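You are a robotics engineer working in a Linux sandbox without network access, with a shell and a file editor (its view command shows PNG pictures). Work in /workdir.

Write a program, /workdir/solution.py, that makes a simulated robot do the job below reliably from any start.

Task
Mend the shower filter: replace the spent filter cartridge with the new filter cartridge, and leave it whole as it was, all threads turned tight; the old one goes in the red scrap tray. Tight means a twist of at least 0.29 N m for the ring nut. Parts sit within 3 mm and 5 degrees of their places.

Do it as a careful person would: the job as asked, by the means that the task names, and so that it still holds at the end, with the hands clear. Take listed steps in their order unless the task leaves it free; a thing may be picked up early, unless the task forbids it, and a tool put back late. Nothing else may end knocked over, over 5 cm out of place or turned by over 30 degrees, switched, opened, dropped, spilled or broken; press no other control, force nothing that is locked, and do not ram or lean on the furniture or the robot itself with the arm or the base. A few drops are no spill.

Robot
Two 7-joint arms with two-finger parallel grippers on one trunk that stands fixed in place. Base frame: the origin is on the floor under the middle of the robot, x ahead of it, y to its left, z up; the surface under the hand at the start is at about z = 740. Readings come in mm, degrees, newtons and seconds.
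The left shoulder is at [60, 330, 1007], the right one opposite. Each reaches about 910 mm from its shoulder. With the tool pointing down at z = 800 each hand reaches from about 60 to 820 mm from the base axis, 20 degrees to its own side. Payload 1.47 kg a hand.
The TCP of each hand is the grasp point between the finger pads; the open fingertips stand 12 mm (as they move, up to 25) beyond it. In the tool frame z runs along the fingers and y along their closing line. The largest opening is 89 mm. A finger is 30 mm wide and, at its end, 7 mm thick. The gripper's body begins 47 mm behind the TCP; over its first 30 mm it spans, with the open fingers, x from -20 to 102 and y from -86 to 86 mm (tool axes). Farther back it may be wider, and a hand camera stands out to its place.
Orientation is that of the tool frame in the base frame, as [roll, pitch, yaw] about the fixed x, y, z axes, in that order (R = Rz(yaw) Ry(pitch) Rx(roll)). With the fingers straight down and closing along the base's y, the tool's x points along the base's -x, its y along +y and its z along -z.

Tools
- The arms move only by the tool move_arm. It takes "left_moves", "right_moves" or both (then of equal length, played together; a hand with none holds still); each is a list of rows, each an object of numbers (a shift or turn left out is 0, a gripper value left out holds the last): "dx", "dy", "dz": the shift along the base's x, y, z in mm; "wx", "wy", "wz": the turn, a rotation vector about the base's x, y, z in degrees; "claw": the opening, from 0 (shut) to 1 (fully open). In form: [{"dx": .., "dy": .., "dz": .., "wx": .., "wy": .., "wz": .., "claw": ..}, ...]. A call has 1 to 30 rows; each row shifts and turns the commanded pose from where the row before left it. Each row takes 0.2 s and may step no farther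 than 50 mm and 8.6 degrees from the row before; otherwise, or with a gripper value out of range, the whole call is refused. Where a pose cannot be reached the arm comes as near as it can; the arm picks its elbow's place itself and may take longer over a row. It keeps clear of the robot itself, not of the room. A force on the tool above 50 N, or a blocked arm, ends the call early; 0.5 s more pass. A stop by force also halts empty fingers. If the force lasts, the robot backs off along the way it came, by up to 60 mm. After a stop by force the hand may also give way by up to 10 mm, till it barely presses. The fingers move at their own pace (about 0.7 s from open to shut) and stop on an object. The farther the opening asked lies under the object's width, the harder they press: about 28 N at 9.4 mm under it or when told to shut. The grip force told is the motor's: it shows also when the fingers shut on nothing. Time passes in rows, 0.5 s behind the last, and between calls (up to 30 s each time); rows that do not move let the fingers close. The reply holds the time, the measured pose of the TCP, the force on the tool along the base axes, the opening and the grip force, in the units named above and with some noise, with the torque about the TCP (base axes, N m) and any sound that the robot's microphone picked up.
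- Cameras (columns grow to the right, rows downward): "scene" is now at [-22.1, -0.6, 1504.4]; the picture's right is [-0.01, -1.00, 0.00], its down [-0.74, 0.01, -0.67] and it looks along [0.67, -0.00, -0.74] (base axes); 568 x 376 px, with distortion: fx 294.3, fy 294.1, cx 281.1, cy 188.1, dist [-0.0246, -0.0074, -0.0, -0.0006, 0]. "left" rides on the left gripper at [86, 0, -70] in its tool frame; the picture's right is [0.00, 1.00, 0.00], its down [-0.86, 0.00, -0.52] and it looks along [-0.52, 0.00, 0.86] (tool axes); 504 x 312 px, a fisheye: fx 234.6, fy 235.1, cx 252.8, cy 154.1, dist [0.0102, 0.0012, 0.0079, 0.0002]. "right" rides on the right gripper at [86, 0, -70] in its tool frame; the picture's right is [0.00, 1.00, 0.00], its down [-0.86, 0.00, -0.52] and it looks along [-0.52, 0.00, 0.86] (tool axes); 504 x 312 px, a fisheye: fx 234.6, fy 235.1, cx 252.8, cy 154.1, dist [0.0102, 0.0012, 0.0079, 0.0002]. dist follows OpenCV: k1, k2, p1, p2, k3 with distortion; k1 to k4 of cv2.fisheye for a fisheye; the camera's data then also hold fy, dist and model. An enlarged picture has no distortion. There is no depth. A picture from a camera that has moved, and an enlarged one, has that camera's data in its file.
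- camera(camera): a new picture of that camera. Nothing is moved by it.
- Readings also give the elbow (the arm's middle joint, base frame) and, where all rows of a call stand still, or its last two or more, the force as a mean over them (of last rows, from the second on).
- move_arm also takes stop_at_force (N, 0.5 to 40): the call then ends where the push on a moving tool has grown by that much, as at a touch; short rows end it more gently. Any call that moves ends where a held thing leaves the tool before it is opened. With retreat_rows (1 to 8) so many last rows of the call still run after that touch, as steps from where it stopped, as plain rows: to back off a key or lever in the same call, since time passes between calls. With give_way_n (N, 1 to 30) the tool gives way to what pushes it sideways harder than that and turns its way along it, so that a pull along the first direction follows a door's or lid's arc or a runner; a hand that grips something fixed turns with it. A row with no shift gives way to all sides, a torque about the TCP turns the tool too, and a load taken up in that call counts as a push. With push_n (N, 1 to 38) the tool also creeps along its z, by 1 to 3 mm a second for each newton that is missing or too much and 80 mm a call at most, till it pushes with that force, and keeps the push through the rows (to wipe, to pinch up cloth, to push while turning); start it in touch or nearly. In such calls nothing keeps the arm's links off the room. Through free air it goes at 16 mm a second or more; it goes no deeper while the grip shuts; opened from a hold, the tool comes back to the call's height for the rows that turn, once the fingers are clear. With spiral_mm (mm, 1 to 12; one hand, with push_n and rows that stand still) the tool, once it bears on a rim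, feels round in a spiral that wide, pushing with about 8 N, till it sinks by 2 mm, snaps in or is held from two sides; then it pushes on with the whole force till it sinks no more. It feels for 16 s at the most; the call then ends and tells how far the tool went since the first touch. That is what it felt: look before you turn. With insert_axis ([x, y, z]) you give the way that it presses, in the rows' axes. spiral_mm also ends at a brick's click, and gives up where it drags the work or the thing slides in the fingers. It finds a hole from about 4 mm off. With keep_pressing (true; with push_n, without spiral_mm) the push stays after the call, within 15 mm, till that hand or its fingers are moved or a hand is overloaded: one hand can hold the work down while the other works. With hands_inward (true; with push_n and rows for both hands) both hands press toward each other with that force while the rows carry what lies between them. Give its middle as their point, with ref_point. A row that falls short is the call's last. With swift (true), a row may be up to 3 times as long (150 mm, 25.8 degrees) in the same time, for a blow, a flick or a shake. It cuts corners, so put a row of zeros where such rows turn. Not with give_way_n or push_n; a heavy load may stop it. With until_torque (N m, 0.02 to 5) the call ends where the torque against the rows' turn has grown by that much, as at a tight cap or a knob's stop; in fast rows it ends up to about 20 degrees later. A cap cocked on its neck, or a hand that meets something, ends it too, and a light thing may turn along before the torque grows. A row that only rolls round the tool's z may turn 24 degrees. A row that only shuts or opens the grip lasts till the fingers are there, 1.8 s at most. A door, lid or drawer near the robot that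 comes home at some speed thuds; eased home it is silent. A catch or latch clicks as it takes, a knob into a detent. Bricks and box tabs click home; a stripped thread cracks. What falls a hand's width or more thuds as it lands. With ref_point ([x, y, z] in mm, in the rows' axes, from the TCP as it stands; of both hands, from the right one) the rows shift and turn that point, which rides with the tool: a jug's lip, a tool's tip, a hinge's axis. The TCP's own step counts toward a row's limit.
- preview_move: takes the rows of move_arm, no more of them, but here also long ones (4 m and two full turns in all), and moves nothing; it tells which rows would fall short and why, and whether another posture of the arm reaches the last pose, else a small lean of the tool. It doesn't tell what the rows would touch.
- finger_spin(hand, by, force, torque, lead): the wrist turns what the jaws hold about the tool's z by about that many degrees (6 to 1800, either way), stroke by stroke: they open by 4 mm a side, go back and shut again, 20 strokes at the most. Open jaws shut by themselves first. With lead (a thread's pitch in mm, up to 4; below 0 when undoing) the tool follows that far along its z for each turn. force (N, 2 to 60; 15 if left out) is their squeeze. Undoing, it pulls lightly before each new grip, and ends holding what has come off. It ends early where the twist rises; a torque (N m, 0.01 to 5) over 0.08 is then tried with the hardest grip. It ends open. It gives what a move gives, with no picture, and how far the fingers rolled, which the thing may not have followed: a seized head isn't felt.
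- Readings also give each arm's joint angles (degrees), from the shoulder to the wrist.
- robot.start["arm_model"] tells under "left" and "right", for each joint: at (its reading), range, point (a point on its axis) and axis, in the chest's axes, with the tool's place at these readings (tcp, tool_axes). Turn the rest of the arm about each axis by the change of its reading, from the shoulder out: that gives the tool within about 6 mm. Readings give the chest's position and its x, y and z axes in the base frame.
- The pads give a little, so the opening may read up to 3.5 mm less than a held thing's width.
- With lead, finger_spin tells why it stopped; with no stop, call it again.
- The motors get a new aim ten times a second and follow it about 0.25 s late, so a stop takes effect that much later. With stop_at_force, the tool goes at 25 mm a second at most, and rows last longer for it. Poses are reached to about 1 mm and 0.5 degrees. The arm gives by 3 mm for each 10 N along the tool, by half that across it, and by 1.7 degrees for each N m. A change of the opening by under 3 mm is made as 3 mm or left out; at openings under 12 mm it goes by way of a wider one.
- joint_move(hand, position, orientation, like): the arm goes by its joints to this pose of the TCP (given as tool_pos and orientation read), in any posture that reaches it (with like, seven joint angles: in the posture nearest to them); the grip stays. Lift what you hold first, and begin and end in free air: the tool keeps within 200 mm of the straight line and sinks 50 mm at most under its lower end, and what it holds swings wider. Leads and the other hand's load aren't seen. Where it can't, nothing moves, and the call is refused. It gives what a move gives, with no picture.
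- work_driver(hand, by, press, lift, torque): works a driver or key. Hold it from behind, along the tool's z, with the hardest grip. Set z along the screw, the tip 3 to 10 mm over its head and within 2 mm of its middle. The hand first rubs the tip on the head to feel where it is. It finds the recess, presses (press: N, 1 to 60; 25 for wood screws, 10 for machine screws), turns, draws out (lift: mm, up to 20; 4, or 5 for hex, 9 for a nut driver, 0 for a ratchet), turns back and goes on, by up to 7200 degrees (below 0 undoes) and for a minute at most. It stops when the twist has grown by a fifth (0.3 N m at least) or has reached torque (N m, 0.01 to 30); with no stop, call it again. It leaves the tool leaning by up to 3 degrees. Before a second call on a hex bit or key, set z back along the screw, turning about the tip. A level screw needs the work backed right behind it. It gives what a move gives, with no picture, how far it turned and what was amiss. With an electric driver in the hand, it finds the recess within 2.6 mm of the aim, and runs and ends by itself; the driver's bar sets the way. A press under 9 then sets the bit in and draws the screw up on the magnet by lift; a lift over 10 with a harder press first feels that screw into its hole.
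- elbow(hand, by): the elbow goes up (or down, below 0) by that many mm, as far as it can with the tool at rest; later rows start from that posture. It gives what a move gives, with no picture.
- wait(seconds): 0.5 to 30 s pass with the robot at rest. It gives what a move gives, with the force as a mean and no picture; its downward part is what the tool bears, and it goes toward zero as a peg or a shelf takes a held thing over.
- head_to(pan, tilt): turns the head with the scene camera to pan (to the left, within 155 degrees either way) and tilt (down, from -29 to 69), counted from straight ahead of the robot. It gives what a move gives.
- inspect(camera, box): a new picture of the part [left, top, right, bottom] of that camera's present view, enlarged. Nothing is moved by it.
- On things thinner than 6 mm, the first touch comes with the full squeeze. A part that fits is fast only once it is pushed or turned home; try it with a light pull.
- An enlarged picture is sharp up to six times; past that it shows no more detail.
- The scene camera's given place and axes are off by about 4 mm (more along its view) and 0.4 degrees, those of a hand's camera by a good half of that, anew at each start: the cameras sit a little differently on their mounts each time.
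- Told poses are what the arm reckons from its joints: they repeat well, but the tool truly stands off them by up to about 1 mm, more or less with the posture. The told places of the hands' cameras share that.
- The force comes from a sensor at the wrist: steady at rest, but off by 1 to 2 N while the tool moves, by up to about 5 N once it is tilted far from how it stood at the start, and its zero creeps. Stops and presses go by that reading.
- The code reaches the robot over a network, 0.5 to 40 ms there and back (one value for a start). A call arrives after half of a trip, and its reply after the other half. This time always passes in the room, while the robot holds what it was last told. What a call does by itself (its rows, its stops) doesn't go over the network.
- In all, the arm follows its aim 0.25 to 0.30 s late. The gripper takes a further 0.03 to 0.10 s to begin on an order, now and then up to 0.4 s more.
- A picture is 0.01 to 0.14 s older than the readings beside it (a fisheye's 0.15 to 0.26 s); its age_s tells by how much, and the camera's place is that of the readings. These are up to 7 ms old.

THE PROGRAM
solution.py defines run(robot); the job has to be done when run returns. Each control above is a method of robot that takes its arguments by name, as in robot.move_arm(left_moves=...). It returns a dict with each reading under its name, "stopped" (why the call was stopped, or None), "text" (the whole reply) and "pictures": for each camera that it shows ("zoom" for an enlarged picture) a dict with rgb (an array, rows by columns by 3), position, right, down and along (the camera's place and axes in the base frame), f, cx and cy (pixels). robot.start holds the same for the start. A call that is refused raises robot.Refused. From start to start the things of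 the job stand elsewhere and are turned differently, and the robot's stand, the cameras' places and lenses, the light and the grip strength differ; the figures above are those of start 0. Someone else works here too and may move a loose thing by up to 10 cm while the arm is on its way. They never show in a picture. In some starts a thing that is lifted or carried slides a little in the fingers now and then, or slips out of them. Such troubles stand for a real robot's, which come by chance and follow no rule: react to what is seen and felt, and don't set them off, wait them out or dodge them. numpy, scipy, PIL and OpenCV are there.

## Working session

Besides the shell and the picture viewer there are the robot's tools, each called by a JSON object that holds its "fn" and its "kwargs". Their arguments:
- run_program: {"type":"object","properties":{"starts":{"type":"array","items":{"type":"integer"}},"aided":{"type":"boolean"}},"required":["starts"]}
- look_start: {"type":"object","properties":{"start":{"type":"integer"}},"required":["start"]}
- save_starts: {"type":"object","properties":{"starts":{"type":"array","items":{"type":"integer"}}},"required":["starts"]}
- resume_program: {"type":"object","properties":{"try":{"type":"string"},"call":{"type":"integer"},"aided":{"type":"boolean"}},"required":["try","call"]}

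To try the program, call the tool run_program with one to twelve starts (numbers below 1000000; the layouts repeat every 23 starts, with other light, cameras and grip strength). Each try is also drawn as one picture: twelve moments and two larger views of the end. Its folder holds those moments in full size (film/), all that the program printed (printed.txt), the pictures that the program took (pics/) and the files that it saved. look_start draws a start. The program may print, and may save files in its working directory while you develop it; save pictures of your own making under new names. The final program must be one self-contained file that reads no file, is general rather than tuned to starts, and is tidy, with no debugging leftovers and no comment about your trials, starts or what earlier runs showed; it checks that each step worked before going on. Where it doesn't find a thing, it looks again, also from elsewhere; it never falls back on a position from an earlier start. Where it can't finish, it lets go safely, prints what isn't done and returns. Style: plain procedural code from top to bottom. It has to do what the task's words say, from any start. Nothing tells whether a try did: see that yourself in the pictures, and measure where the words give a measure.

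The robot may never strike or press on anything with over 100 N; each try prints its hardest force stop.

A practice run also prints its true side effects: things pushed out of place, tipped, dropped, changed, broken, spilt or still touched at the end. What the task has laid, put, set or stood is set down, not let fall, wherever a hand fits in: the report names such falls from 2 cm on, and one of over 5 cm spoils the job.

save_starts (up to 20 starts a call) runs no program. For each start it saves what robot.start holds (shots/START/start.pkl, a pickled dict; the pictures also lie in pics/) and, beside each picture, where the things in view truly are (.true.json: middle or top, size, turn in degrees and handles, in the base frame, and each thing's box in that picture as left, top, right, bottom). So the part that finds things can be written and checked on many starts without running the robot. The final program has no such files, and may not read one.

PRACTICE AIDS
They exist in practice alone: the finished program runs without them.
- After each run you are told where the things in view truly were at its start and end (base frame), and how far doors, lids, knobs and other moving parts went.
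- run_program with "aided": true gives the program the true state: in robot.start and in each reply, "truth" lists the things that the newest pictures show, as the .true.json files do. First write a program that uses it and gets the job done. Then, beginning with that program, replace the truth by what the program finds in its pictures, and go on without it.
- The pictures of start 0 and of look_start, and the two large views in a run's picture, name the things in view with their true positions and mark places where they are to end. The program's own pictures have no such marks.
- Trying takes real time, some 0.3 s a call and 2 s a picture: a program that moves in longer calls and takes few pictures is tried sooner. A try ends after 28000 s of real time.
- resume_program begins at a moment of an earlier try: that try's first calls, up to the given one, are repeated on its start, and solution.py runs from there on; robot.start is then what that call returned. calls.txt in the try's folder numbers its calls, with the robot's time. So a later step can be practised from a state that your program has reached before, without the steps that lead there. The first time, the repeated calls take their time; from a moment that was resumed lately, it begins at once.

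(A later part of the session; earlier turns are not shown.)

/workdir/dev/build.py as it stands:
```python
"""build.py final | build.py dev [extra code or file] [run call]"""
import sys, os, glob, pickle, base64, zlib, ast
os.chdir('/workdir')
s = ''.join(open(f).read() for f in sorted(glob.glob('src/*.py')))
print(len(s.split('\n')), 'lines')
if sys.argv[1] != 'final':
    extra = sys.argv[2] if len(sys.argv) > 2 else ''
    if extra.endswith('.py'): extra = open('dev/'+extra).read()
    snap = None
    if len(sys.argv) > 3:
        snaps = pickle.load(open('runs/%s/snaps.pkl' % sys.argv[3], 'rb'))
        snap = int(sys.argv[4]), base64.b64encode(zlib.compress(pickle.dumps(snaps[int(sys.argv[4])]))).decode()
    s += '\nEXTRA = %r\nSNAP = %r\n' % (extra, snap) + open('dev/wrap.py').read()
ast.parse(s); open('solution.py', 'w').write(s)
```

```bash
cd /workdir && cat src/e_task.py
```

```text
# ---------------------------------------------------------------- taking and setting down

def pick_up(job, name, hand, pose, hold):
    """Grips the part and lifts it clear. It is measured from above and again once it is between the fingers."""
    planned, label, width = job['parts'][name], PARTS[name]['label'], grip_width(name, hold)
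    approach(job, hand, pose)
    set_jaws(job, hand, width + GAPE)
    look_at(job, hand, name)
    for closer in (False, True):
        found = closer and measure(job, hand, name, job['parts'][name]['foot'], job['parts'][name]['axis'])
        if found:
            note_part(job, name, *found)
        part = job['parts'][name]
        if np.linalg.norm(part['foot'] - planned['foot']) > 9 or part['axis'] @ planned['axis'] < 0.985:
            raise RuntimeError(f'the {label} does not rest as it seemed to')
        heading = pose[3]
        if abs(planned['axis'][2]) < 0.9:
            heading += wrap(heading_of(part['axis']) - heading_of(planned['axis']))
        goal = grip_pose(name, part, heading, pose[4], hold)
        over = np.r_[goal[:2], read_pose(job, hand)[2], goal[3:]]
        if not follow(job, hand, [over, goal], mm=5, stop_at_force=7):
            raise RuntimeError(f'the fingers met something on their way to the {label}')
    set_jaws(job, hand, width - 14)
    if abs(read_width(job, hand) - width + 0.5) > 4:
        set_jaws(job, hand, width + GAPE)
        raise RuntimeError(f'the {label} is not between the fingers')
    job['held'] = dict(in_tool(job, name, hold, *read_frame(job, hand)), hand=hand, tries=0)
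    for gone in with_rider(job, name):
        job['parts'][gone]['at'] = 'lost'
    start = read_pose(job, hand)
    if not lift_clear(job, hand):
        if name in ('dome', 'nut') and planned['at'] == 'filter':
            job['thread'] = 'engaged'
        lower(job, hand, start, 2)
        let_go(job, hand)
        raise RuntimeError(f'the {label} did not come off')


def lift_clear(job, hand):
    """Lifts the held part over what is under it, gently at first. Returns False if something holds it back."""
    pose = read_pose(job, hand)
    rise = max(safe_height(job, pose, carried_points(job, hand), obstacles(job)) - pose[2], 0)
    return (follow(job, hand, [raised(pose, min(rise, 15))], mm=1.2, stop_at_force=15)
            and follow(job, hand, [raised(pose, rise)], mm=5, stop_at_force=12))


def check_hold(job, hand):
    """Measures how the part sits in the fingers, and returns whether it has slid. It can only have turned about
    the pads, and a change that is all along the line of sight is not to be trusted."""
    held, (place, axes) = job['held'], read_frame(job, hand)
    found = not held['by_ends'] and measure(job, hand, held['name'], *held_pose(job), (3, 0, 36), (0.15, 0.001))
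    if not found:
        return False
    foot, axis = (found[0] - place) @ axes, unit(found[1] @ axes * [1, 0, 1])
    pads, sight = [0, 0, finger_tip(held['width']) - 10], unit(held['foot'] - job['mounts'][hand]['eye'])
    moved, turned = foot - held['foot'], np.linalg.norm(axis - held['axis'])
    across = np.cross(pads - foot, axis) - np.cross(pads - held['foot'], held['axis'])
    if turned > 0.25 and abs(across[1]) > 8 or abs(moved @ sight) > 2 + 1.8 * np.linalg.norm(np.cross(moved, sight)):
        return False
    held.update(foot=foot, axis=axis)
    return np.linalg.norm(moved) > 5 or turned > 0.07


def lower(job, hand, pose, slack):
    """Lowers the held part till it touches. Returns whether it went as deep as the pose, but for the slack."""
    for force in (3.5, 6, 9):
        follow(job, hand, [raised(pose, -15)], mm=2, stop_at_force=force)
        if read_pose(job, hand)[2] < pose[2] + slack:
            return True
    return False


def let_go(job, hand):
    """Opens the fingers, rises and looks how the part was left."""
    name, width = job['held']['name'], job['held']['width']
    lose_hold(job)
    set_jaws(job, hand, width + GAPE)
    note_part(job, name, job['parts'][name]['foot'], job['parts'][name]['axis'])
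    pose = read_pose(job, hand)
    pose[2] = max(pose[2] + 40, safe_height(job, pose, carried_points(job, hand), obstacles(job)))
    follow(job, hand, [pose], mm=15)
    look_at(job, hand, name)
    if name == 'dome' and job['parts']['strainer']['at'] == 'filter':
        job['parts']['strainer']['at'] = 'lost'


def best_lay(job, hand, places):
    options = lay_options(job, hand, job['held'], read_pose(job, hand), places)
    if not options:
        raise RuntimeError(f"the {PARTS[job['held']['name']]['label']} cannot be set down as it is held")
    return options[0][1:]


def set_down(job, places):
    """Carries the held part to the best of the places and sets it down there."""
    hand, held, label = job['held']['hand'], job['held'], PARTS[job['held']['name']]['label']
    pose, place, pitch = best_lay(job, hand, places)
    if check_hold(job, hand):
        pose, place, pitch = best_lay(job, hand, places)
    for aside in [(0, 0)] * 3 + [(1.5, 0), (-1.5, 0), (0, 1.5), (0, -1.5)]:
        travel(job, hand, pose)
        if check_hold(job, hand):
            pose, place, pitch = best_lay(job, hand, places)
            continue
        pose = lay_pose(held, place + [*aside, 0], pose[3], pitch)
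        for _ in range(2):
            follow(job, hand, [np.r_[pose[:2], read_pose(job, hand)[2], pose[3:]]])
        if lower(job, hand, pose, 2 if is_raised(job, place) else 7) or not lift_clear(job, hand):
            return let_go(job, hand)
    raise RuntimeError(f'the {label} did not go down')


def put_aside(job):
    """Gets a part that could not be placed out of the fingers: on a free spot, or else as it hangs."""
    hand, held = job['held']['hand'], job['held']
    spots = free_spots(job, held['name'])
    held['tries'] += 1
    lift_clear(job, hand)
    if held['tries'] == 1:
        return set_down(job, spots)
    if held['tries'] == 2 and spots:
        pose = read_pose(job, hand)
        spot = min((place for place, _ in spots), key=lambda place: np.linalg.norm(place - shoulder(hand)))
        travel(job, hand, drawn_in(job, hand, np.r_[spot, twisted(hand, spot, twist_of(hand, pose)), pose[4]]))
    follow(job, hand, [raised(read_pose(job, hand), -200)], mm=3, stop_at_force=5)
    let_go(job, hand)


def move_part(job, name, places):
    """Tries to bring a part to one of the places. Returns False if no hand can."""
    plan = plan_move(job, name, places)
    if plan:
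        pick_up(job, name, *plan)
        set_down(job, places)
    return plan is not None


def shove(job, name):
    """Shoves a part that no hand can grip a little way toward the open table."""
    plan = job['parts'][name]['at'] == 'table' and plan_shove(job, name)
    job['parts'][name]['at'] = 'lost'
    if not plan:
        raise RuntimeError(f"no hand can take the {PARTS[name]['label']}")
    hand, first, last = plan
    approach(job, hand, first)
    set_jaws(job, hand, 0)
    if not follow(job, hand, [first], mm=5, stop_at_force=7):
        raise RuntimeError(f"the fingers met something on their way to the {PARTS[name]['label']}")
    follow(job, hand, [last], mm=3, stop_at_force=7)
    follow(job, hand, [first])


def put_on_table(job, name):
    """Stands a part on a free spot; one that cannot be righted in one go is laid so that it can be next time.
    If no hand can take it, a loose part that is in the way is taken away, or else it is shoved."""
    parts, spots = job['parts'], free_spots(job, name)
    if move_part(job, name, spots):
        return
    for other in PARTS:
        if other != name and parts[other]['at'] == 'table' and not (other == 'nut' and nut_rides(job)):
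            gone = {key: dict(parts[key], at='lost') for key in with_rider(job, other)}
            away = [spot for spot in free_spots(job, other) if np.linalg.norm(spot[0] - parts[name]['foot']) > 220]
            if plan_move(dict(job, parts=parts | gone), name, spots) and move_part(job, other, away):
                return
    shove(job, name)


# ---------------------------------------------------------------- the ring nut

def nut_pose(job, heading):
    part = dict(foot=np.r_[job['filter'][:2], job['parts']['nut']['foot'][2]], axis=UP)
    return grip_pose('nut', part, heading, 45, PARTS['nut']['holds'][0])


def plan_swing(job):
    """The hand and the range of headings, counterclockwise, in which it can swing the nut the farthest."""
    things, points = obstacles(job, 'nut'), jaw_points(NUT_WIDTH)
    best, score = None, 30
    for hand in SIDE:
        for twists, bonus in ((range(23, 94, 5), 10), (range(337, 266, -5), 0)):
            run_of = []
            for twist in twists:
                pose = nut_pose(job, twisted(hand, job['filter'], twist))
                run_of = run_of + [pose[3]] if np.isfinite(strain(job, hand, pose, points, things)) else []
                value = 5 * len(run_of) + bonus + spare_reach(hand, pose) / 20 if len(run_of) > 7 else 0
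                if value > score:
                    best, score = (hand, min(run_of), max(run_of)), value
    return best


def swing(job, hand, end, degrees=8, **stops):
    """Swings the hand about the filter's axis to that heading."""
    start = end + wrap(read_pose(job, hand)[3] - end)
    headings = np.linspace(start, end, int(abs(end - start) / (degrees - 0.3)) + 2)[1:]
    follow(job, hand, [nut_pose(job, heading) for heading in headings], degrees=degrees, **stops)


def reach_for_nut(job, hand, heading):
    approach(job, hand, nut_pose(job, heading))
    set_jaws(job, hand, NUT_WIDTH + GAPE)
    if not follow(job, hand, [nut_pose(job, heading)], mm=5, stop_at_force=7):
        raise RuntimeError('the fingers met something on their way to the ring nut')


def grip_nut(job, hand):
    follow(job, hand, [nut_pose(job, read_pose(job, hand)[3])])
    set_jaws(job, hand, NUT_WIDTH - 14)
    if abs(read_width(job, hand) - NUT_WIDTH + 0.5) > 3:
        raise RuntimeError('the ring nut is not between the fingers')


def wind_nut(job, angle):
    """Keeps track of the nut's height on the thread."""
    nut = job['parts']['nut']
    nut['foot'] = np.r_[nut['foot'][:2], max(nut['foot'][2] + PITCH * angle / 360, seat_of(job, 'nut')[2])]


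def unscrew(job, hand, first, last):
    """Undoes the nut stroke by stroke till it follows a light pull."""
    reach_for_nut(job, hand, first)
    job['thread'] = 'engaged'
    for _ in range(int(10 * 360 / (last - first))):
        grip_nut(job, hand)
        swing(job, hand, last)
        wind_nut(job, last - first)
        before = read_pose(job, hand)[2]
        play(job, hand, [{'dz': 1.8}, {'dz': 1.8}, {'dz': 0}])
        if read_pose(job, hand)[2] > before + 2.2:
            job['thread'] = 'free'
            return
        set_jaws(job, hand, NUT_WIDTH + GAPE)
        swing(job, hand, first)
    raise RuntimeError('the ring nut did not come free')


def read_twist(job, hand):
    """The torque about the filter's axis. It rattles in a hard grip, so this is an upper value of many readings."""
    values = []
    for rows in (1, 2, 3) * 4:
        play(job, hand, [{'dz': 0}] * rows)
        arm = (read_frame(job, hand)[0] - job['filter']) / 1000
        values.append(job['reply'][hand + '_ft_torque'][2] + np.cross(arm, job['reply'][hand + '_wrist_force'])[2])
    return sorted(values)[-3]


def nip_up(job, hand, heading):
    """Turns the nut on from that heading in small steps, till it bears twice the twist asked for. Returns whether
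    it got tight; the pads may slip before that, but not under one and a half times the twist.
    The sensor's zero changes with the heading, so it is first read with open fingers at both ends of the way."""
    steps, zeros, most = 11, [], 0
    for end in (heading - 3 * steps, heading):
        swing(job, hand, end)
        zeros.append(read_twist(job, hand))
    grip_nut(job, hand)
    for zero in np.linspace(zeros[1], zeros[0], steps + 1)[1:]:
        pivot = (job['filter'] - read_frame(job, hand)[0]) * [1, 1, 0]
        play(job, hand, [{'wz': -1}] * 3 + [{'dz': 0}], ref_point=pivot.tolist())
        most = max(most, read_twist(job, hand) - zero)
        if most > 2.1 * TIGHT:
            break
    set_jaws(job, hand, NUT_WIDTH + GAPE)
    return most > 1.5 * TIGHT


def screw_on(job, hand, first, last):
    """Does the nut up stroke by stroke till it resists right from a stroke's beginning, and then nips it up."""
    reach_for_nut(job, hand, last)
    job['thread'] = 'engaged'
    deadline = job['reply']['time_s'] + 1500
    while job['reply']['time_s'] < deadline:
        grip_nut(job, hand)
        swing(job, hand, first, 3, until_torque=0.22)
        turned = wrap(last - read_pose(job, hand)[3])
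        wind_nut(job, -turned)
        set_jaws(job, hand, NUT_WIDTH + GAPE)
        if turned < 15 and nip_up(job, hand, last):
            job['thread'] = 'tight'
            return
        swing(job, hand, last)
    raise RuntimeError('the ring nut did not get tight')


def work_nut(job, action):
    """Unscrews the nut or screws it on, first clearing the way of a new cartridge that stands in it."""
    plan = plan_swing(job)
    if plan is None and job['parts']['new']['at'] == 'table':
        return put_on_table(job, 'new')
    if plan is None:
        raise RuntimeError('there is no room to turn the ring nut')
    job['main'] = hand = plan[0]
    try:
        action(job, *plan)
    finally:
        if abs(read_width(job, hand) - NUT_WIDTH) < 12:
            set_jaws(job, hand, NUT_WIDTH + GAPE)
    hover_over(job, hand, job['filter'], 180)
    look_at(job, hand, 'nut')
    if job['thread'] == 'tight' and not is_seated(job, 'nut'):
        raise RuntimeError('the ring nut got tight before it was down')


# ---------------------------------------------------------------- the job

def is_seated(job, name):
    part = job['parts'][name]
    off = part['foot'] - seat_of(job, name)
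    return (part['at'] == 'filter' and np.hypot(*off[:2]) < 2.8 and tilt_of(part['axis']) < 5
            and -3 < off[2] < 2.8 + THREAD_LENGTH * (name == 'nut' and job['thread'] != 'tight'))


def next_step(job):
    """Does the first thing that is not yet as it should be. Returns False when there is none."""
    parts = job['parts']
    built = 0
    while built < len(BUILD_ORDER) and is_seated(job, BUILD_ORDER[built]):
        built += 1
    in_the_way = [name for name in ['old'] + BUILD_ORDER[built:] if parts[name]['at'] == 'filter']
    if 'nut' in in_the_way and job['thread'] != 'free':
        work_nut(job, unscrew)
    elif 'dome' in in_the_way and nut_rides(job):
        put_on_table(job, 'dome')
    elif in_the_way and in_the_way[-1] != 'old':
        put_on_table(job, in_the_way[-1])
    elif parts['old']['at'] != 'tray':
        if not move_part(job, 'old', [(job['tray'], 0)]):
            put_on_table(job, 'old')
    elif built < len(BUILD_ORDER):
        name = BUILD_ORDER[built]
        place = seat_of(job, name) + UP * THREAD_LENGTH * (name == 'nut')
        if tilt_of(parts[name]['axis']) > 10 or not move_part(job, name, [(place, 0)]):
            put_on_table(job, name)
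    elif job['thread'] != 'tight':
        work_nut(job, screw_on)
    else:
        return False
    return True


def work(job):
    """Takes step after step. After a setback it frees its hands, finds all parts again and goes on from there."""
    for step in range(80):
        if job['setbacks'] > 24:
            break
        try:
            if job['held']:
                put_aside(job)
            if step < 70 and job['setbacks'] < 20 and job['reply']['time_s'] < 7000:
                if not job['measured']:
                    find_filter(job)
                    measure_filter(job)
                    job['measured'] = True
                take_stock(job)
                if next_step(job):
                    continue
            park_both(job)
            break
        except (RuntimeError, ValueError, cv2.error, job['robot'].Refused) as trouble:
            print(f'Setback: {trouble}.')
            job['setbacks'] += 1


def report(job):
    undone = [f"the {PARTS[name]['label']} is not in its place" for name in BUILD_ORDER if not is_seated(job, name)]
    if job['parts']['old']['at'] != 'tray':
        undone.append('the spent cartridge is not in the scrap tray')
    if job['thread'] != 'tight':
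        undone.append('the ring nut is not tight')
    print(f"Not done: {'; '.join(undone)}." if undone else 'Done: the cartridge is replaced and the ring nut is tight.')


def run(robot):
    unseen = {name: dict(at='lost', foot=np.array([500.0, 0.0, TABLE_GUESS]), axis=UP) for name in PARTS}
    job = dict(robot=robot, reply=robot.start, parts=unseen, held=None, thread='tight', main='right', parked=set(),
               filter=np.array([2000.0, 0.0, TABLE_GUESS]), measured=False, tray=None, rim=np.zeros((0, 4)),
               clutter=np.zeros((0, 4)), open=False, setbacks=0, dice=np.random.default_rng(0))
    job['mounts'] = camera_mounts(job)
    work(job)
    report(job)
```

```bash
cd /workdir && python3 dev/build.py final && cp solution.py dev/final_v2.py && grep -n "truth\|open(\|pickle" solution.py | head; wc -l solution.py
```

```text
1383 lines
1382 solution.py
```

{"fn": "run_program", "kwargs": {"starts": [2001,2002,2003,2004,2005,2006,2007,2008,2009,2010,2011,2012]}}

```text
start 2001: the program ran to its end; ended at 1333 s after 757 calls; force stops 0; side effects: none; picture: runs/062_start2001/film.png
truly, at the start (base frame, mm): new filter cartridge middle [541.0, -121.0, 776.0], turned -99.0 degrees; strainer ring middle [658.0, -100.0, 862.0], turned -90.0 degrees; clear filter dome middle [658.0, -100.0, 832.0], turned -90.0 degrees; ring nut middle [658.0, -100.0, 785.0], turned -90.0 degrees; spent filter cartridge middle [658.0, -100.0, 829.0], turned -90.0 degrees; scrap top [698.0, 160.0, 744.0], turned -90.0 degrees
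truly, at the end (base frame, mm): new filter cartridge middle [658.0, -99.0, 829.0], turned -101.0 degrees; strainer ring middle [658.0, -99.0, 862.0], turned -90.0 degrees; clear filter dome middle [658.0, -100.0, 832.0], turned -85.0 degrees; ring nut middle [658.0, -100.0, 785.0], turned -70.0 degrees; spent filter cartridge middle [697.0, 161.0, 780.0], turned -70.0 degrees; scrap top [698.0, 160.0, 744.0], turned -90.0 degrees
Done: the cartridge is replaced and the ring nut is tight.

start 2002: the program ran to its end; ended at 1187 s after 640 calls; force stops 0; side effects: none; picture: runs/062_start2002/film.png
truly, at the start (base frame, mm): new filter cartridge middle [584.0, -243.0, 776.0], turned -133.0 degrees; strainer ring middle [658.0, -50.0, 862.0], turned -90.0 degrees; clear filter dome middle [658.0, -50.0, 832.0], turned -90.0 degrees; ring nut middle [658.0, -50.0, 785.0], turned -90.0 degrees; spent filter cartridge middle [658.0, -50.0, 829.0], turned -90.0 degrees; scrap top [698.0, 210.0, 744.0], turned -90.0 degrees
truly, at the end (base frame, mm): new filter cartridge middle [658.0, -50.0, 829.0], turned -118.0 degrees; strainer ring middle [658.0, -50.0, 862.0], turned -90.0 degrees; clear filter dome middle [659.0, -50.0, 832.0], turned -90.0 degrees; ring nut middle [658.0, -50.0, 785.0], turned -60.0 degrees; spent filter cartridge middle [701.0, 211.0, 780.0], turned -68.0 degrees; scrap top [698.0, 210.0, 744.0], turned -90.0 degrees
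Done: the cartridge is replaced and the ring nut is tight.

start 2003: the program ran to its end; ended at 1365 s after 825 calls; force stops 0; side effects: none; picture: runs/062_start2003/film.png
truly, at the start (base frame, mm): new filter cartridge middle [683.0, -29.0, 776.0], turned -20.0 degrees; strainer ring middle [708.0, 100.0, 862.0], turned -90.0 degrees; clear filter dome middle [708.0, 100.0, 832.0], turned -90.0 degrees; ring nut middle [708.0, 100.0, 785.0], turned -90.0 degrees; spent filter cartridge middle [708.0, 100.0, 829.0], turned -90.0 degrees; scrap top [748.0, 360.0, 744.0], turned -90.0 degrees
truly, at the end (base frame, mm): new filter cartridge middle [708.0, 100.0, 829.0], turned -10.0 degrees; strainer ring middle [708.0, 100.0, 862.0], turned -89.0 degrees; clear filter dome middle [708.0, 101.0, 832.0], turned -90.0 degrees; ring nut middle [708.0, 100.0, 785.0], turned -15.0 degrees; spent filter cartridge middle [749.0, 361.0, 780.0], turned -78.0 degrees; scrap top [748.0, 360.0, 744.0], turned -90.0 degrees
Done: the cartridge is replaced and the ring nut is tight.

start 2004: the program ran to its end; ended at 1227 s after 684 calls; force stops 0; side effects: none; picture: runs/062_start2004/film.png
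truly, at the start (base frame, mm): new filter cartridge middle [694.0, -258.0, 776.0], turned -10.0 degrees; strainer ring middle [658.0, -100.0, 862.0], turned -90.0 degrees; clear filter dome middle [658.0, -100.0, 832.0], turned -90.0 degrees; ring nut middle [658.0, -100.0, 785.0], turned -90.0 degrees; spent filter cartridge middle [658.0, -100.0, 829.0], turned -90.0 degrees; scrap top [698.0, 160.0, 744.0], turned -90.0 degrees
truly, at the end (base frame, mm): new filter cartridge middle [658.0, -99.0, 829.0], turned 4.0 degrees; strainer ring middle [658.0, -99.0, 862.0], turned -90.0 degrees; clear filter dome middle [658.0, -99.0, 832.0], turned -91.0 degrees; ring nut middle [658.0, -100.0, 785.0], turned -71.0 degrees; spent filter cartridge middle [699.0, 159.0, 780.0], turned -70.0 degrees; scrap top [698.0, 160.0, 744.0], turned -90.0 degrees
Done: the cartridge is replaced and the ring nut is tight.

start 2005: the program ran to its end; ended at 1167 s after 650 calls; force stops 0; side effects: none; picture: runs/062_start2005/film.png
truly, at the start (base frame, mm): new filter cartridge middle [753.0, -70.0, 776.0], turned 124.0 degrees; strainer ring middle [658.0, 100.0, 862.0], turned -90.0 degrees; clear filter dome middle [658.0, 100.0, 832.0], turned -90.0 degrees; ring nut middle [658.0, 100.0, 785.0], turned -90.0 degrees; spent filter cartridge middle [658.0, 100.0, 829.0], turned -90.0 degrees; scrap top [698.0, 360.0, 744.0], turned -90.0 degrees
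truly, at the end (base frame, mm): new filter cartridge middle [657.0, 101.0, 829.0], turned 139.0 degrees; strainer ring middle [657.0, 101.0, 862.0], turned -90.0 degrees; clear filter dome middle [658.0, 101.0, 832.0], turned -89.0 degrees; ring nut middle [658.0, 100.0, 785.0], turned 32.0 degrees; spent filter cartridge middle [701.0, 360.0, 780.0], turned -66.0 degrees; scrap top [698.0, 360.0, 744.0], turned -90.0 degrees
Done: the cartridge is replaced and the ring nut is tight.

start 2006: the program ran to its end; ended at 1183 s after 653 calls; force stops 0; side effects: none; picture: runs/062_start2006/film.png
truly, at the start (base frame, mm): new filter cartridge middle [619.0, -207.0, 776.0], turned -156.0 degrees; strainer ring middle [658.0, 0.0, 862.0], turned -90.0 degrees; clear filter dome middle [658.0, 0.0, 832.0], turned -90.0 degrees; ring nut middle [658.0, 0.0, 785.0], turned -90.0 degrees; spent filter cartridge middle [658.0, 0.0, 829.0], turned -90.0 degrees; scrap top [698.0, 260.0, 744.0], turned -90.0 degrees
truly, at the end (base frame, mm): new filter cartridge middle [658.0, -1.0, 829.0], turned -131.0 degrees; strainer ring middle [658.0, -1.0, 862.0], turned -91.0 degrees; clear filter dome middle [658.0, 0.0, 832.0], turned -90.0 degrees; ring nut middle [658.0, 0.0, 785.0], turned -89.0 degrees; spent filter cartridge middle [702.0, 263.0, 780.0], turned -67.0 degrees; scrap top [698.0, 260.0, 744.0], turned -90.0 degrees
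Done: the cartridge is replaced and the ring nut is tight.

start 2007: the program ran to its end; ended at 1232 s after 702 calls; force stops 0; side effects: none; picture: runs/062_start2007/film.png
truly, at the start (base frame, mm): new filter cartridge middle [548.0, -92.0, 776.0], turned 82.0 degrees; strainer ring middle [658.0, 100.0, 862.0], turned -90.0 degrees; clear filter dome middle [658.0, 100.0, 832.0], turned -90.0 degrees; ring nut middle [658.0, 100.0, 785.0], turned -90.0 degrees; spent filter cartridge middle [658.0, 100.0, 829.0], turned -90.0 degrees; scrap top [698.0, 360.0, 744.0], turned -90.0 degrees; red scrap tray middle [698.0, 360.0, 752.0], turned -90.0 degrees
truly, at the end (base frame, mm): new filter cartridge middle [658.0, 99.0, 829.0], turned 102.0 degrees; strainer ring middle [658.0, 100.0, 862.0], turned -90.0 degrees; clear filter dome middle [659.0, 100.0, 832.0], turned -89.0 degrees; ring nut middle [658.0, 100.0, 785.0], turned -92.0 degrees; spent filter cartridge middle [698.0, 358.0, 780.0], turned -66.0 degrees; scrap top [698.0, 360.0, 744.0], turned -90.0 degrees
Done: the cartridge is replaced and the ring nut is tight.

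start 2008: the program ran to its end; ended at 1247 s after 704 calls; force stops 0; side effects: none; picture: runs/062_start2008/film.png
truly, at the start (base frame, mm): new filter cartridge middle [820.0, -86.0, 776.0], turned -18.0 degrees; strainer ring middle [708.0, -150.0, 862.0], turned -90.0 degrees; clear filter dome middle [708.0, -150.0, 832.0], turned -90.0 degrees; ring nut middle [708.0, -150.0, 785.0], turned -90.0 degrees; spent filter cartridge middle [708.0, -150.0, 829.0], turned -90.0 degrees; scrap top [748.0, 110.0, 744.0], turned -90.0 degrees
truly, at the end (base frame, mm): new filter cartridge middle [708.0, -150.0, 829.0], turned -21.0 degrees; strainer ring middle [708.0, -150.0, 862.0], turned -89.0 degrees; clear filter dome middle [709.0, -150.0, 832.0], turned -88.0 degrees; ring nut middle [708.0, -150.0, 785.0], turned -78.0 degrees; spent filter cartridge middle [750.0, 112.0, 780.0], turned -63.0 degrees; scrap top [748.0, 110.0, 744.0], turned -90.0 degrees
Done: the cartridge is replaced and the ring nut is tight.

start 2009: the program ran to its end; ended at 1161 s after 628 calls; force stops 0; side effects: none; picture: runs/062_start2009/film.png
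truly, at the start (base frame, mm): new filter cartridge middle [737.0, -18.0, 776.0], turned 3.0 degrees; strainer ring middle [658.0, 100.0, 862.0], turned -90.0 degrees; clear filter dome middle [658.0, 100.0, 832.0], turned -90.0 degrees; ring nut middle [658.0, 100.0, 785.0], turned -90.0 degrees; spent filter cartridge middle [658.0, 100.0, 829.0], turned -90.0 degrees; scrap top [698.0, 360.0, 744.0], turned -90.0 degrees
truly, at the end (base frame, mm): new filter cartridge middle [657.0, 100.0, 829.0], turned 19.0 degrees; strainer ring middle [657.0, 100.0, 862.0], turned -84.0 degrees; clear filter dome middle [658.0, 99.0, 832.0], turned -99.0 degrees; ring nut middle [658.0, 100.0, 785.0], turned -141.0 degrees; spent filter cartridge middle [699.0, 362.0, 780.0], turned -76.0 degrees; scrap top [698.0, 360.0, 744.0], turned -90.0 degrees
Done: the cartridge is replaced and the ring nut is tight.

start 2010: the program ran to its end; ended at 1276 s after 738 calls; force stops 0; side effects: none; picture: runs/062_start2010/film.png
truly, at the start (base frame, mm): new filter cartridge middle [687.0, 209.0, 776.0], turned -121.0 degrees; strainer ring middle [708.0, 100.0, 862.0], turned -90.0 degrees; clear filter dome middle [708.0, 100.0, 832.0], turned -90.0 degrees; ring nut middle [708.0, 100.0, 785.0], turned -90.0 degrees; spent filter cartridge middle [708.0, 100.0, 829.0], turned -90.0 degrees; scrap top [748.0, 360.0, 744.0], turned -90.0 degrees
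truly, at the end (base frame, mm): new filter cartridge middle [708.0, 100.0, 829.0], turned -120.0 degrees; strainer ring middle [708.0, 99.0, 862.0], turned -77.0 degrees; clear filter dome middle [709.0, 100.0, 832.0], turned -70.0 degrees; ring nut middle [708.0, 100.0, 785.0], turned -78.0 degrees; spent filter cartridge middle [751.0, 361.0, 780.0], turned -66.0 degrees; scrap top [748.0, 360.0, 744.0], turned -90.0 degrees
Setback: the strainer ring slipped out of the fingers.
Done: the cartridge is replaced and the ring nut is tight.

start 2011: the program ran to its end; ended at 1208 s after 673 calls; force stops 0; side effects: none; picture: runs/062_start2011/film.png
truly, at the start (base frame, mm): new filter cartridge middle [587.0, -195.0, 776.0], turned 10.0 degrees; strainer ring middle [658.0, -100.0, 862.0], turned -90.0 degrees; clear filter dome middle [658.0, -100.0, 832.0], turned -90.0 degrees; ring nut middle [658.0, -100.0, 785.0], turned -90.0 degrees; spent filter cartridge middle [658.0, -100.0, 829.0], turned -90.0 degrees; scrap top [698.0, 160.0, 744.0], turned -90.0 degrees
truly, at the end (base frame, mm): new filter cartridge middle [658.0, -99.0, 829.0], turned 16.0 degrees; strainer ring middle [658.0, -99.0, 862.0], turned -95.0 degrees; clear filter dome middle [658.0, -100.0, 832.0], turned -90.0 degrees; ring nut middle [658.0, -100.0, 785.0], turned -115.0 degrees; spent filter cartridge middle [702.0, 161.0, 780.0], turned -69.0 degrees; scrap top [698.0, 160.0, 744.0], turned -90.0 degrees
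Done: the cartridge is replaced and the ring nut is tight.

start 2012: the program ran to its end; ended at 1246 s after 677 calls; force stops 1, the hardest at 50 N; side effects: none; picture: runs/062_start2012/film.png
truly, at the start (base frame, mm): new filter cartridge middle [560.0, 57.0, 776.0], turned 28.0 degrees; strainer ring middle [658.0, 100.0, 862.0], turned -90.0 degrees; clear filter dome middle [658.0, 100.0, 832.0], turned -90.0 degrees; ring nut middle [658.0, 100.0, 785.0], turned -90.0 degrees; spent filter cartridge middle [658.0, 100.0, 829.0], turned -90.0 degrees; scrap top [698.0, 360.0, 744.0], turned -90.0 degrees
truly, at the end (base frame, mm): new filter cartridge middle [658.0, 101.0, 829.0], turned 4.0 degrees; strainer ring middle [657.0, 101.0, 862.0], turned -77.0 degrees; clear filter dome middle [659.0, 100.0, 832.0], turned -75.0 degrees; ring nut middle [658.0, 100.0, 785.0], turned -89.0 degrees; spent filter cartridge middle [700.0, 363.0, 780.0], turned -66.0 degrees; scrap top [698.0, 360.0, 744.0], turned -90.0 degrees
Done: the cartridge is replaced and the ring nut is tight.
```

```bash
cd /workdir && ls runs/062_start2012 && cat runs/062_start2012/printed.txt && head -c 1500 runs/062_start2012/calls.txt; grep -n -i "stop\|force" runs/062_start2012/calls.txt | grep -v stop_at_force | head
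```

```text
calls.txt
film
film.png
pics
printed.txt
solution.py
Done: the cartridge is replaced and the ring nut is tight.
1 3.0 s joint_move
2 5.1 s joint_move
3 5.2 s inspect
4 5.2 s inspect
5 5.3 s inspect
6 7.6 s joint_move
7 14.2 s move_arm
8 14.2 s inspect
9 16.2 s move_arm
10 16.2 s inspect
11 20.5 s move_arm
12 22.9 s joint_move
13 24.7 s joint_move
14 29.9 s move_arm
15 29.9 s inspect
16 32.1 s move_arm
17 32.2 s inspect
18 35.0 s move_arm
19 35.0 s inspect
20 37.6 s move_arm
21 37.7 s inspect
22 40.7 s move_arm
23 42.8 s joint_move
24 42.8 s inspect
25 42.8 s inspect
26 43.0 s inspect
27 43.5 s inspect
28 44.1 s inspect
29 49.7 s joint_move
30 55.1 s move_arm
31 56.2 s move_arm
32 59.8 s move_arm
33 60.8 s move_arm
34 62.2 s move_arm
35 64.9 s move_arm
36 66.1 s move_arm
37 67.3 s move_arm
38 70.1 s move_arm
39 71.0 s move_arm
40 72.2 s move_arm
41 75.0 s move_arm
42 76.2 s move_arm
43 78.2 s move_arm
44 81.0 s move_arm
45 81.9 s move_arm
46 83.3 s move_arm
47 86.1 s move_arm
48 87.2 s move_arm
49 88.8 s move_arm
50 91.6 s move_arm
51 92.6 s move_arm
52 94.0 s move_arm
53 96.8 s move_arm
54 97.9 s move_arm
55 99.9 s move_arm
56 102.7 s move_arm
57 103.7 s move_arm
58 105.1 s move_arm
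59 107.8 s move_arm
60 109.0 s move_arm
61 111.0 s move_arm
62 113.8 s move_arm
63 114.8 s move_arm
64 115.9 s move_arm
65 118.7 s move_arm
66 119.9 s move_arm
67 121.5 s move_arm
68 124.3 s move_arm
69 125.2 s move_arm
70 126.6 s move_arm
71 129.4 s move_arm
72 130.6 s move_arm
73 132.8 s move_arm
74 135.5 s move_arm
75 136.5 s move_arm
76 137.9 s move_arm
77 140.7 s move_arm
78 141.8 s move_arm
79 143.8 s
```

View /workdir/runs/062_start2012/film.png

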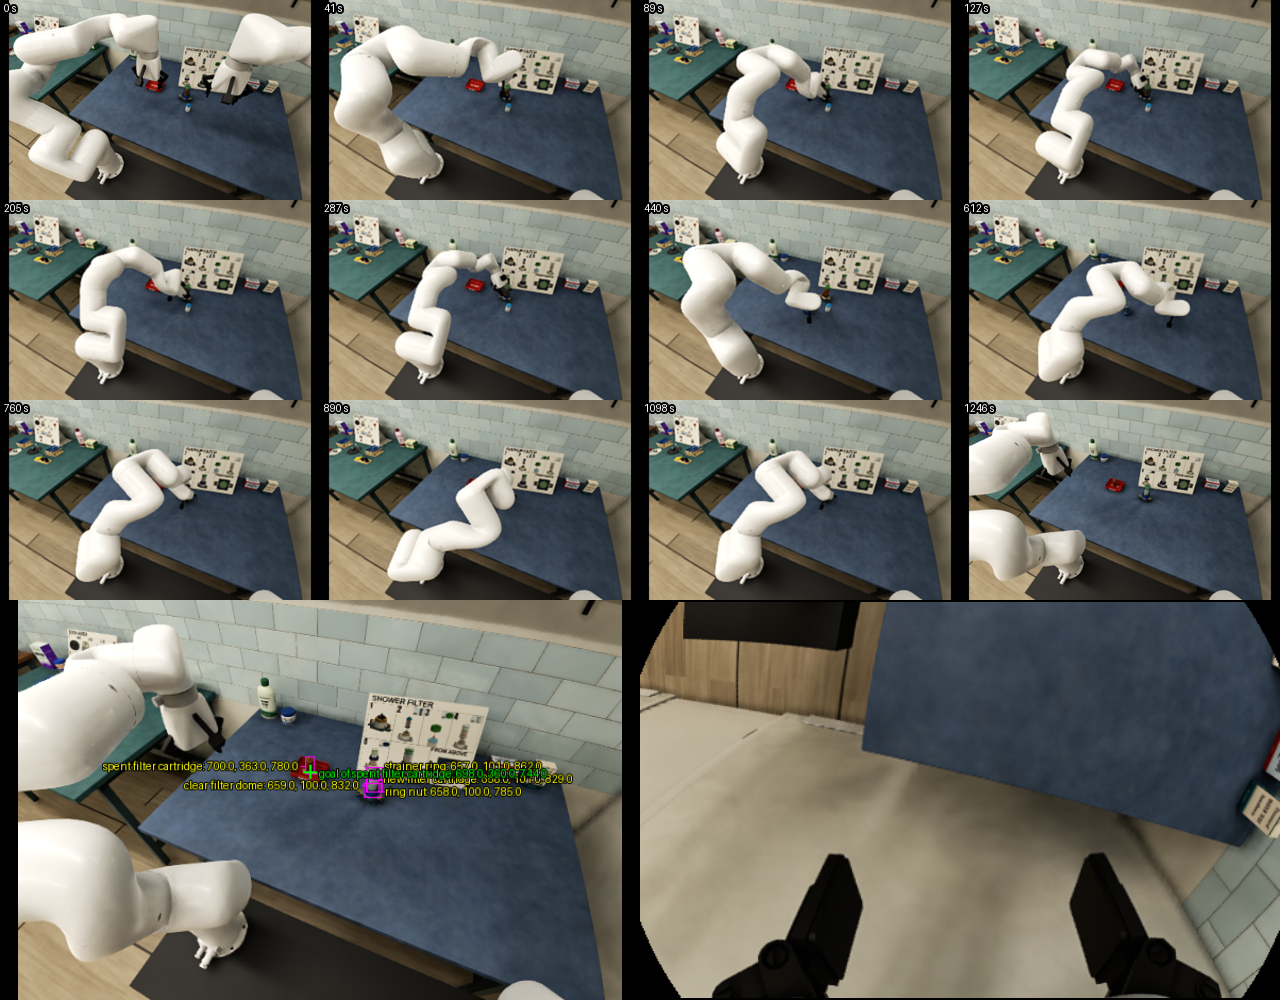

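```bash
cd /workdir && cat dev/wrap.py && python3 dev/build.py dev
```

```text
# ---- practice wrapper
import sys, traceback, pickle, time, base64, copy, zlib
np.set_printoptions(precision=1, suppress=True, linewidth=200)
NAMES = dict(old='spent filter cartridge', new='new filter cartridge', strainer='strainer ring', dome='clear filter dome', nut='ring nut')
D = dict(truth={}, recs=[], n=0, last={}, job=None, calls=0, snaps={}, slips=0, slip=None, seen=0)
SLIP = dict(p=0, most=0, names=NAMES)
def _note(r):
    t = r.get('truth') or []
    t = t['things'] if isinstance(t, dict) else t
    D['last'] = {x['name']: x for x in t}
    D['truth'].update(D['last'])
def _vs(name, foot, axis):
    t = D['last'].get(NAMES[name])
    if not t: return ''
    return '| true %s tilt %s' % (t['centre'], t['tilt']) + ('' if foot is None else ' err %s' % (middle_of(name, foot, axis)-t['centre']))
class Spy:
    def __init__(s, robot): s.r = robot; s.start = robot.start; s.Refused = robot.Refused
    def inspect(s, **k):
        D['calls'] += 1
        r = s.r.inspect(**k); _note(r); D['n'] += 1
        job = D['job']; cam = k['camera']
        D['recs'].append(dict(n=D['n'], camera=cam, truth=D['last'], t=job['reply']['time_s'], error=job['mounts'][cam]['error'].copy(), gain=job['mounts'][cam]['gain'], point=D['point'],
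            frame=None if cam == 'scene' else read_frame(job, cam), width=None if cam == 'scene' else read_width(job, cam), held=job['held'] and dict(job['held']),
            parts={k: dict(v) for k, v in job['parts'].items()}, filter=job['filter'].copy()))
        return r
    def move_arm(s, **k):
        h = 'left' if 'left_moves' in k else 'right'; rows = k[h+'_moves']; job = D['job']
        if D['slip'] is not None and job['held'] and len(k) == 1 and len(rows) > 6:
            i = int(D['slip']*(len(rows)-4)); D['slip'] = None; D['slips'] += 1; w = job['held']['width']
            rows = [dict(x) for x in rows[:i+3]]; rows[i]['claw'] = (w+10)/89
            rr = s.r.move_arm(**{h+'_moves': rows}); D['calls'] += 1
            print('   MADE SLIP'); return dict(rr, stopped='the held thing left the tool')
        D['calls'] += 1
        r = s.r.move_arm(**k)
        extra = [l for l in r['text'].split('\n') if not l.startswith(('left_','right_','time_s','chest','head pan','left joints','right joints','stops so far')) and 'as was asked' not in l]
        if extra: print('      t=%.0f'%r['time_s'], h, r[h+'_tool_pos'], 'F', r[h+'_wrist_force'], [e[:110] for e in extra])
        return r
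    def __getattr__(s, k):
        f = getattr(s.r, k)
        def g(**kw):
            r = f(**kw); D['calls'] += 1
            if r['stopped']: print('      ', k, r['stopped'])
            return r
        return g
_mounts, _zoom = camera_mounts, zoom
def camera_mounts(job):
    D['job'] = job
    return _mounts(job)
def zoom(job, camera, point, radius):
    D['point'] = point
    return _zoom(job, camera, point, radius)
def _logged(f, show=lambda *a: ''):
    def g(job, *a, **k):
        print('%s t=%.0f' % (f.__name__, job['reply']['time_s']), show(job, *a))
        return f(job, *a, **k)
    return g
pick_up = _logged(pick_up, lambda job, n, h, p, hold: f'{n} {h} {p} twist {twist_of(h,p):.0f} hold {hold}')
lower = _logged(lower, lambda job, h, p, s: f'{p} twist {twist_of(h,p):.0f} now {read_pose(job,h)} held {job["held"]["foot"]} {job["held"]["rider"]}')
let_go = _logged(let_go, lambda job, h: f'{read_pose(job,h)}')
put_aside = _logged(put_aside)
_ps = plan_shove
def plan_shove(job, n):
    p = _ps(job, n); print('shove', n, p); return p
unscrew = _logged(unscrew, lambda job, h, a, b: f'{h} {a:.0f} {b:.0f}')
screw_on = _logged(screw_on, lambda job, h, a, b: f'{h} {a:.0f} {b:.0f}')
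nip_up = _logged(nip_up, lambda job, *a: f"{job['parts']['nut']['foot']}")
_sd = set_down
def set_down(job, *a):
    if D['slips'] < SLIP['most'] and job['held']['name'] in SLIP['names'] and D['rng'].random() < SLIP['p']: D['slip'] = SLIP.get('at', D['rng'].random())
    try: return _sd(job, *a)
    finally: D['slip'] = None
_rt = read_twist
def read_twist(job, hand):
    v = _rt(job, hand); print('   twist %.2f at %.1f' % (v, read_pose(job, hand)[3])); return v
_measure, _recognise, _identify, _stock = measure, recognise, identify, take_stock
def recognise(*a):
    out = _recognise(*a); D['seen'] = out[0]; return out
def measure(job, hand, name, foot, axis, *a, **k):
    out = _measure(job, hand, name, foot, axis, *a, **k)
    D['recs'][-1].update(name=name, foot=foot, axis=axis, out=out, args=a)
    print('   #%d %s %s seen %.2f' % (D['n'], hand[0], name, D['seen']), 'None' if out is None else '%s tilt %.1f moved %s' % (out[0], tilt_of(out[1]), out[0]-foot), _vs(name, *(out or (None, None))))
    return out
def identify(job, pic, name, hint):
    out = _identify(job, pic, name, hint); D['recs'][-1].update(ident=name, hint=hint, out=out[1:], seen=out[0])
    print('   #%d %s ident %s at %s seen %.2f %s tilt %.0f head %.0f' % (D['n'], D['recs'][-1]['camera'][0], name, hint.round(), out[0], out[1], tilt_of(out[2]), heading_of(out[2])), _vs(name, *out[1:]))
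    return out
def take_stock(job):
    D['snaps'][D['calls']] = copy.deepcopy({k: v for k, v in job.items() if k not in ('robot', 'reply')})
    print('== stock call %d t=%.0f' % (D['calls'], job['reply']['time_s']), job['thread'])
    _stock(job); print('   tray', job['tray'], D['truth'].get('scrap', {}).get('top', ''), {k: v['at'] for k, v in job['parts'].items()})
_mf = measure_filter
def measure_filter(job):
    print('rough filter', job['filter']); _mf(job)
    print('filter', job['filter'], 'errors', *[job['mounts'][c]['error'] for c in ('left', 'right', 'scene')])
_work = work
def work(job):
    D['rng'] = np.random.default_rng(int(abs(job['reply']['left_tool_pos'][0])*10)+SLIP.get('seed', 0))
    return _work(job)
exec(EXTRA)
_run = run
def run(robot):
    out = sys.stdout; sys.stdout = open('log.txt', 'w'); t0 = time.process_time()
    _note(robot.start)
    try:
        if SNAP:
            D['calls'] = SNAP[0]
            D['job'] = job = dict(pickle.loads(zlib.decompress(base64.b64decode(SNAP[1]))), robot=Spy(robot), reply=robot.start); job['setbacks'] = 0
            work(job); report(job)
        else: _run(Spy(robot))
    except BaseException as e: traceback.print_exc(file=sys.stdout); print('EXC', repr(e), file=out)
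    pickle.dump(D['recs'], open('recs.pkl', 'wb')); pickle.dump(D['snaps'], open('snaps.pkl', 'wb'))
    sys.stdout.close(); sys.stdout = out
    for line in open('log.txt'):
        if line.startswith(('Setback', 'Done', 'Not done', '   MADE')): print(line.strip()[:100])
    print('END t=%.0f cpu=%.0f made slips=%d' % (D['job']['reply']['time_s'], time.process_time()-t0, D['slips']))
1383 lines
```

{"fn": "run_program", "kwargs": {"starts": [2012], "aided": true}}

```text
start 2012: the program ran to its end; ended at 1258 s after 691 calls; force stops 0; side effects: none; picture: runs/063_start2012/film.png
truly, at the start (base frame, mm): new filter cartridge middle [560.0, 57.0, 776.0], turned 28.0 degrees; strainer ring middle [658.0, 100.0, 862.0], turned -90.0 degrees; clear filter dome middle [658.0, 100.0, 832.0], turned -90.0 degrees; ring nut middle [658.0, 100.0, 785.0], turned -90.0 degrees; spent filter cartridge middle [658.0, 100.0, 829.0], turned -90.0 degrees; scrap top [698.0, 360.0, 744.0], turned -90.0 degrees
truly, at the end (base frame, mm): new filter cartridge middle [658.0, 100.0, 829.0], turned 35.0 degrees; strainer ring middle [657.0, 100.0, 862.0], turned -89.0 degrees; clear filter dome middle [657.0, 100.0, 832.0], turned -88.0 degrees; ring nut middle [658.0, 100.0, 785.0], turned -92.0 degrees; spent filter cartridge middle [700.0, 362.0, 780.0], turned -66.0 degrees; scrap top [698.0, 360.0, 744.0], turned -90.0 degrees
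Done: the cartridge is replaced and the ring nut is tight.
END t=1258 cpu=32 made slips=0
```

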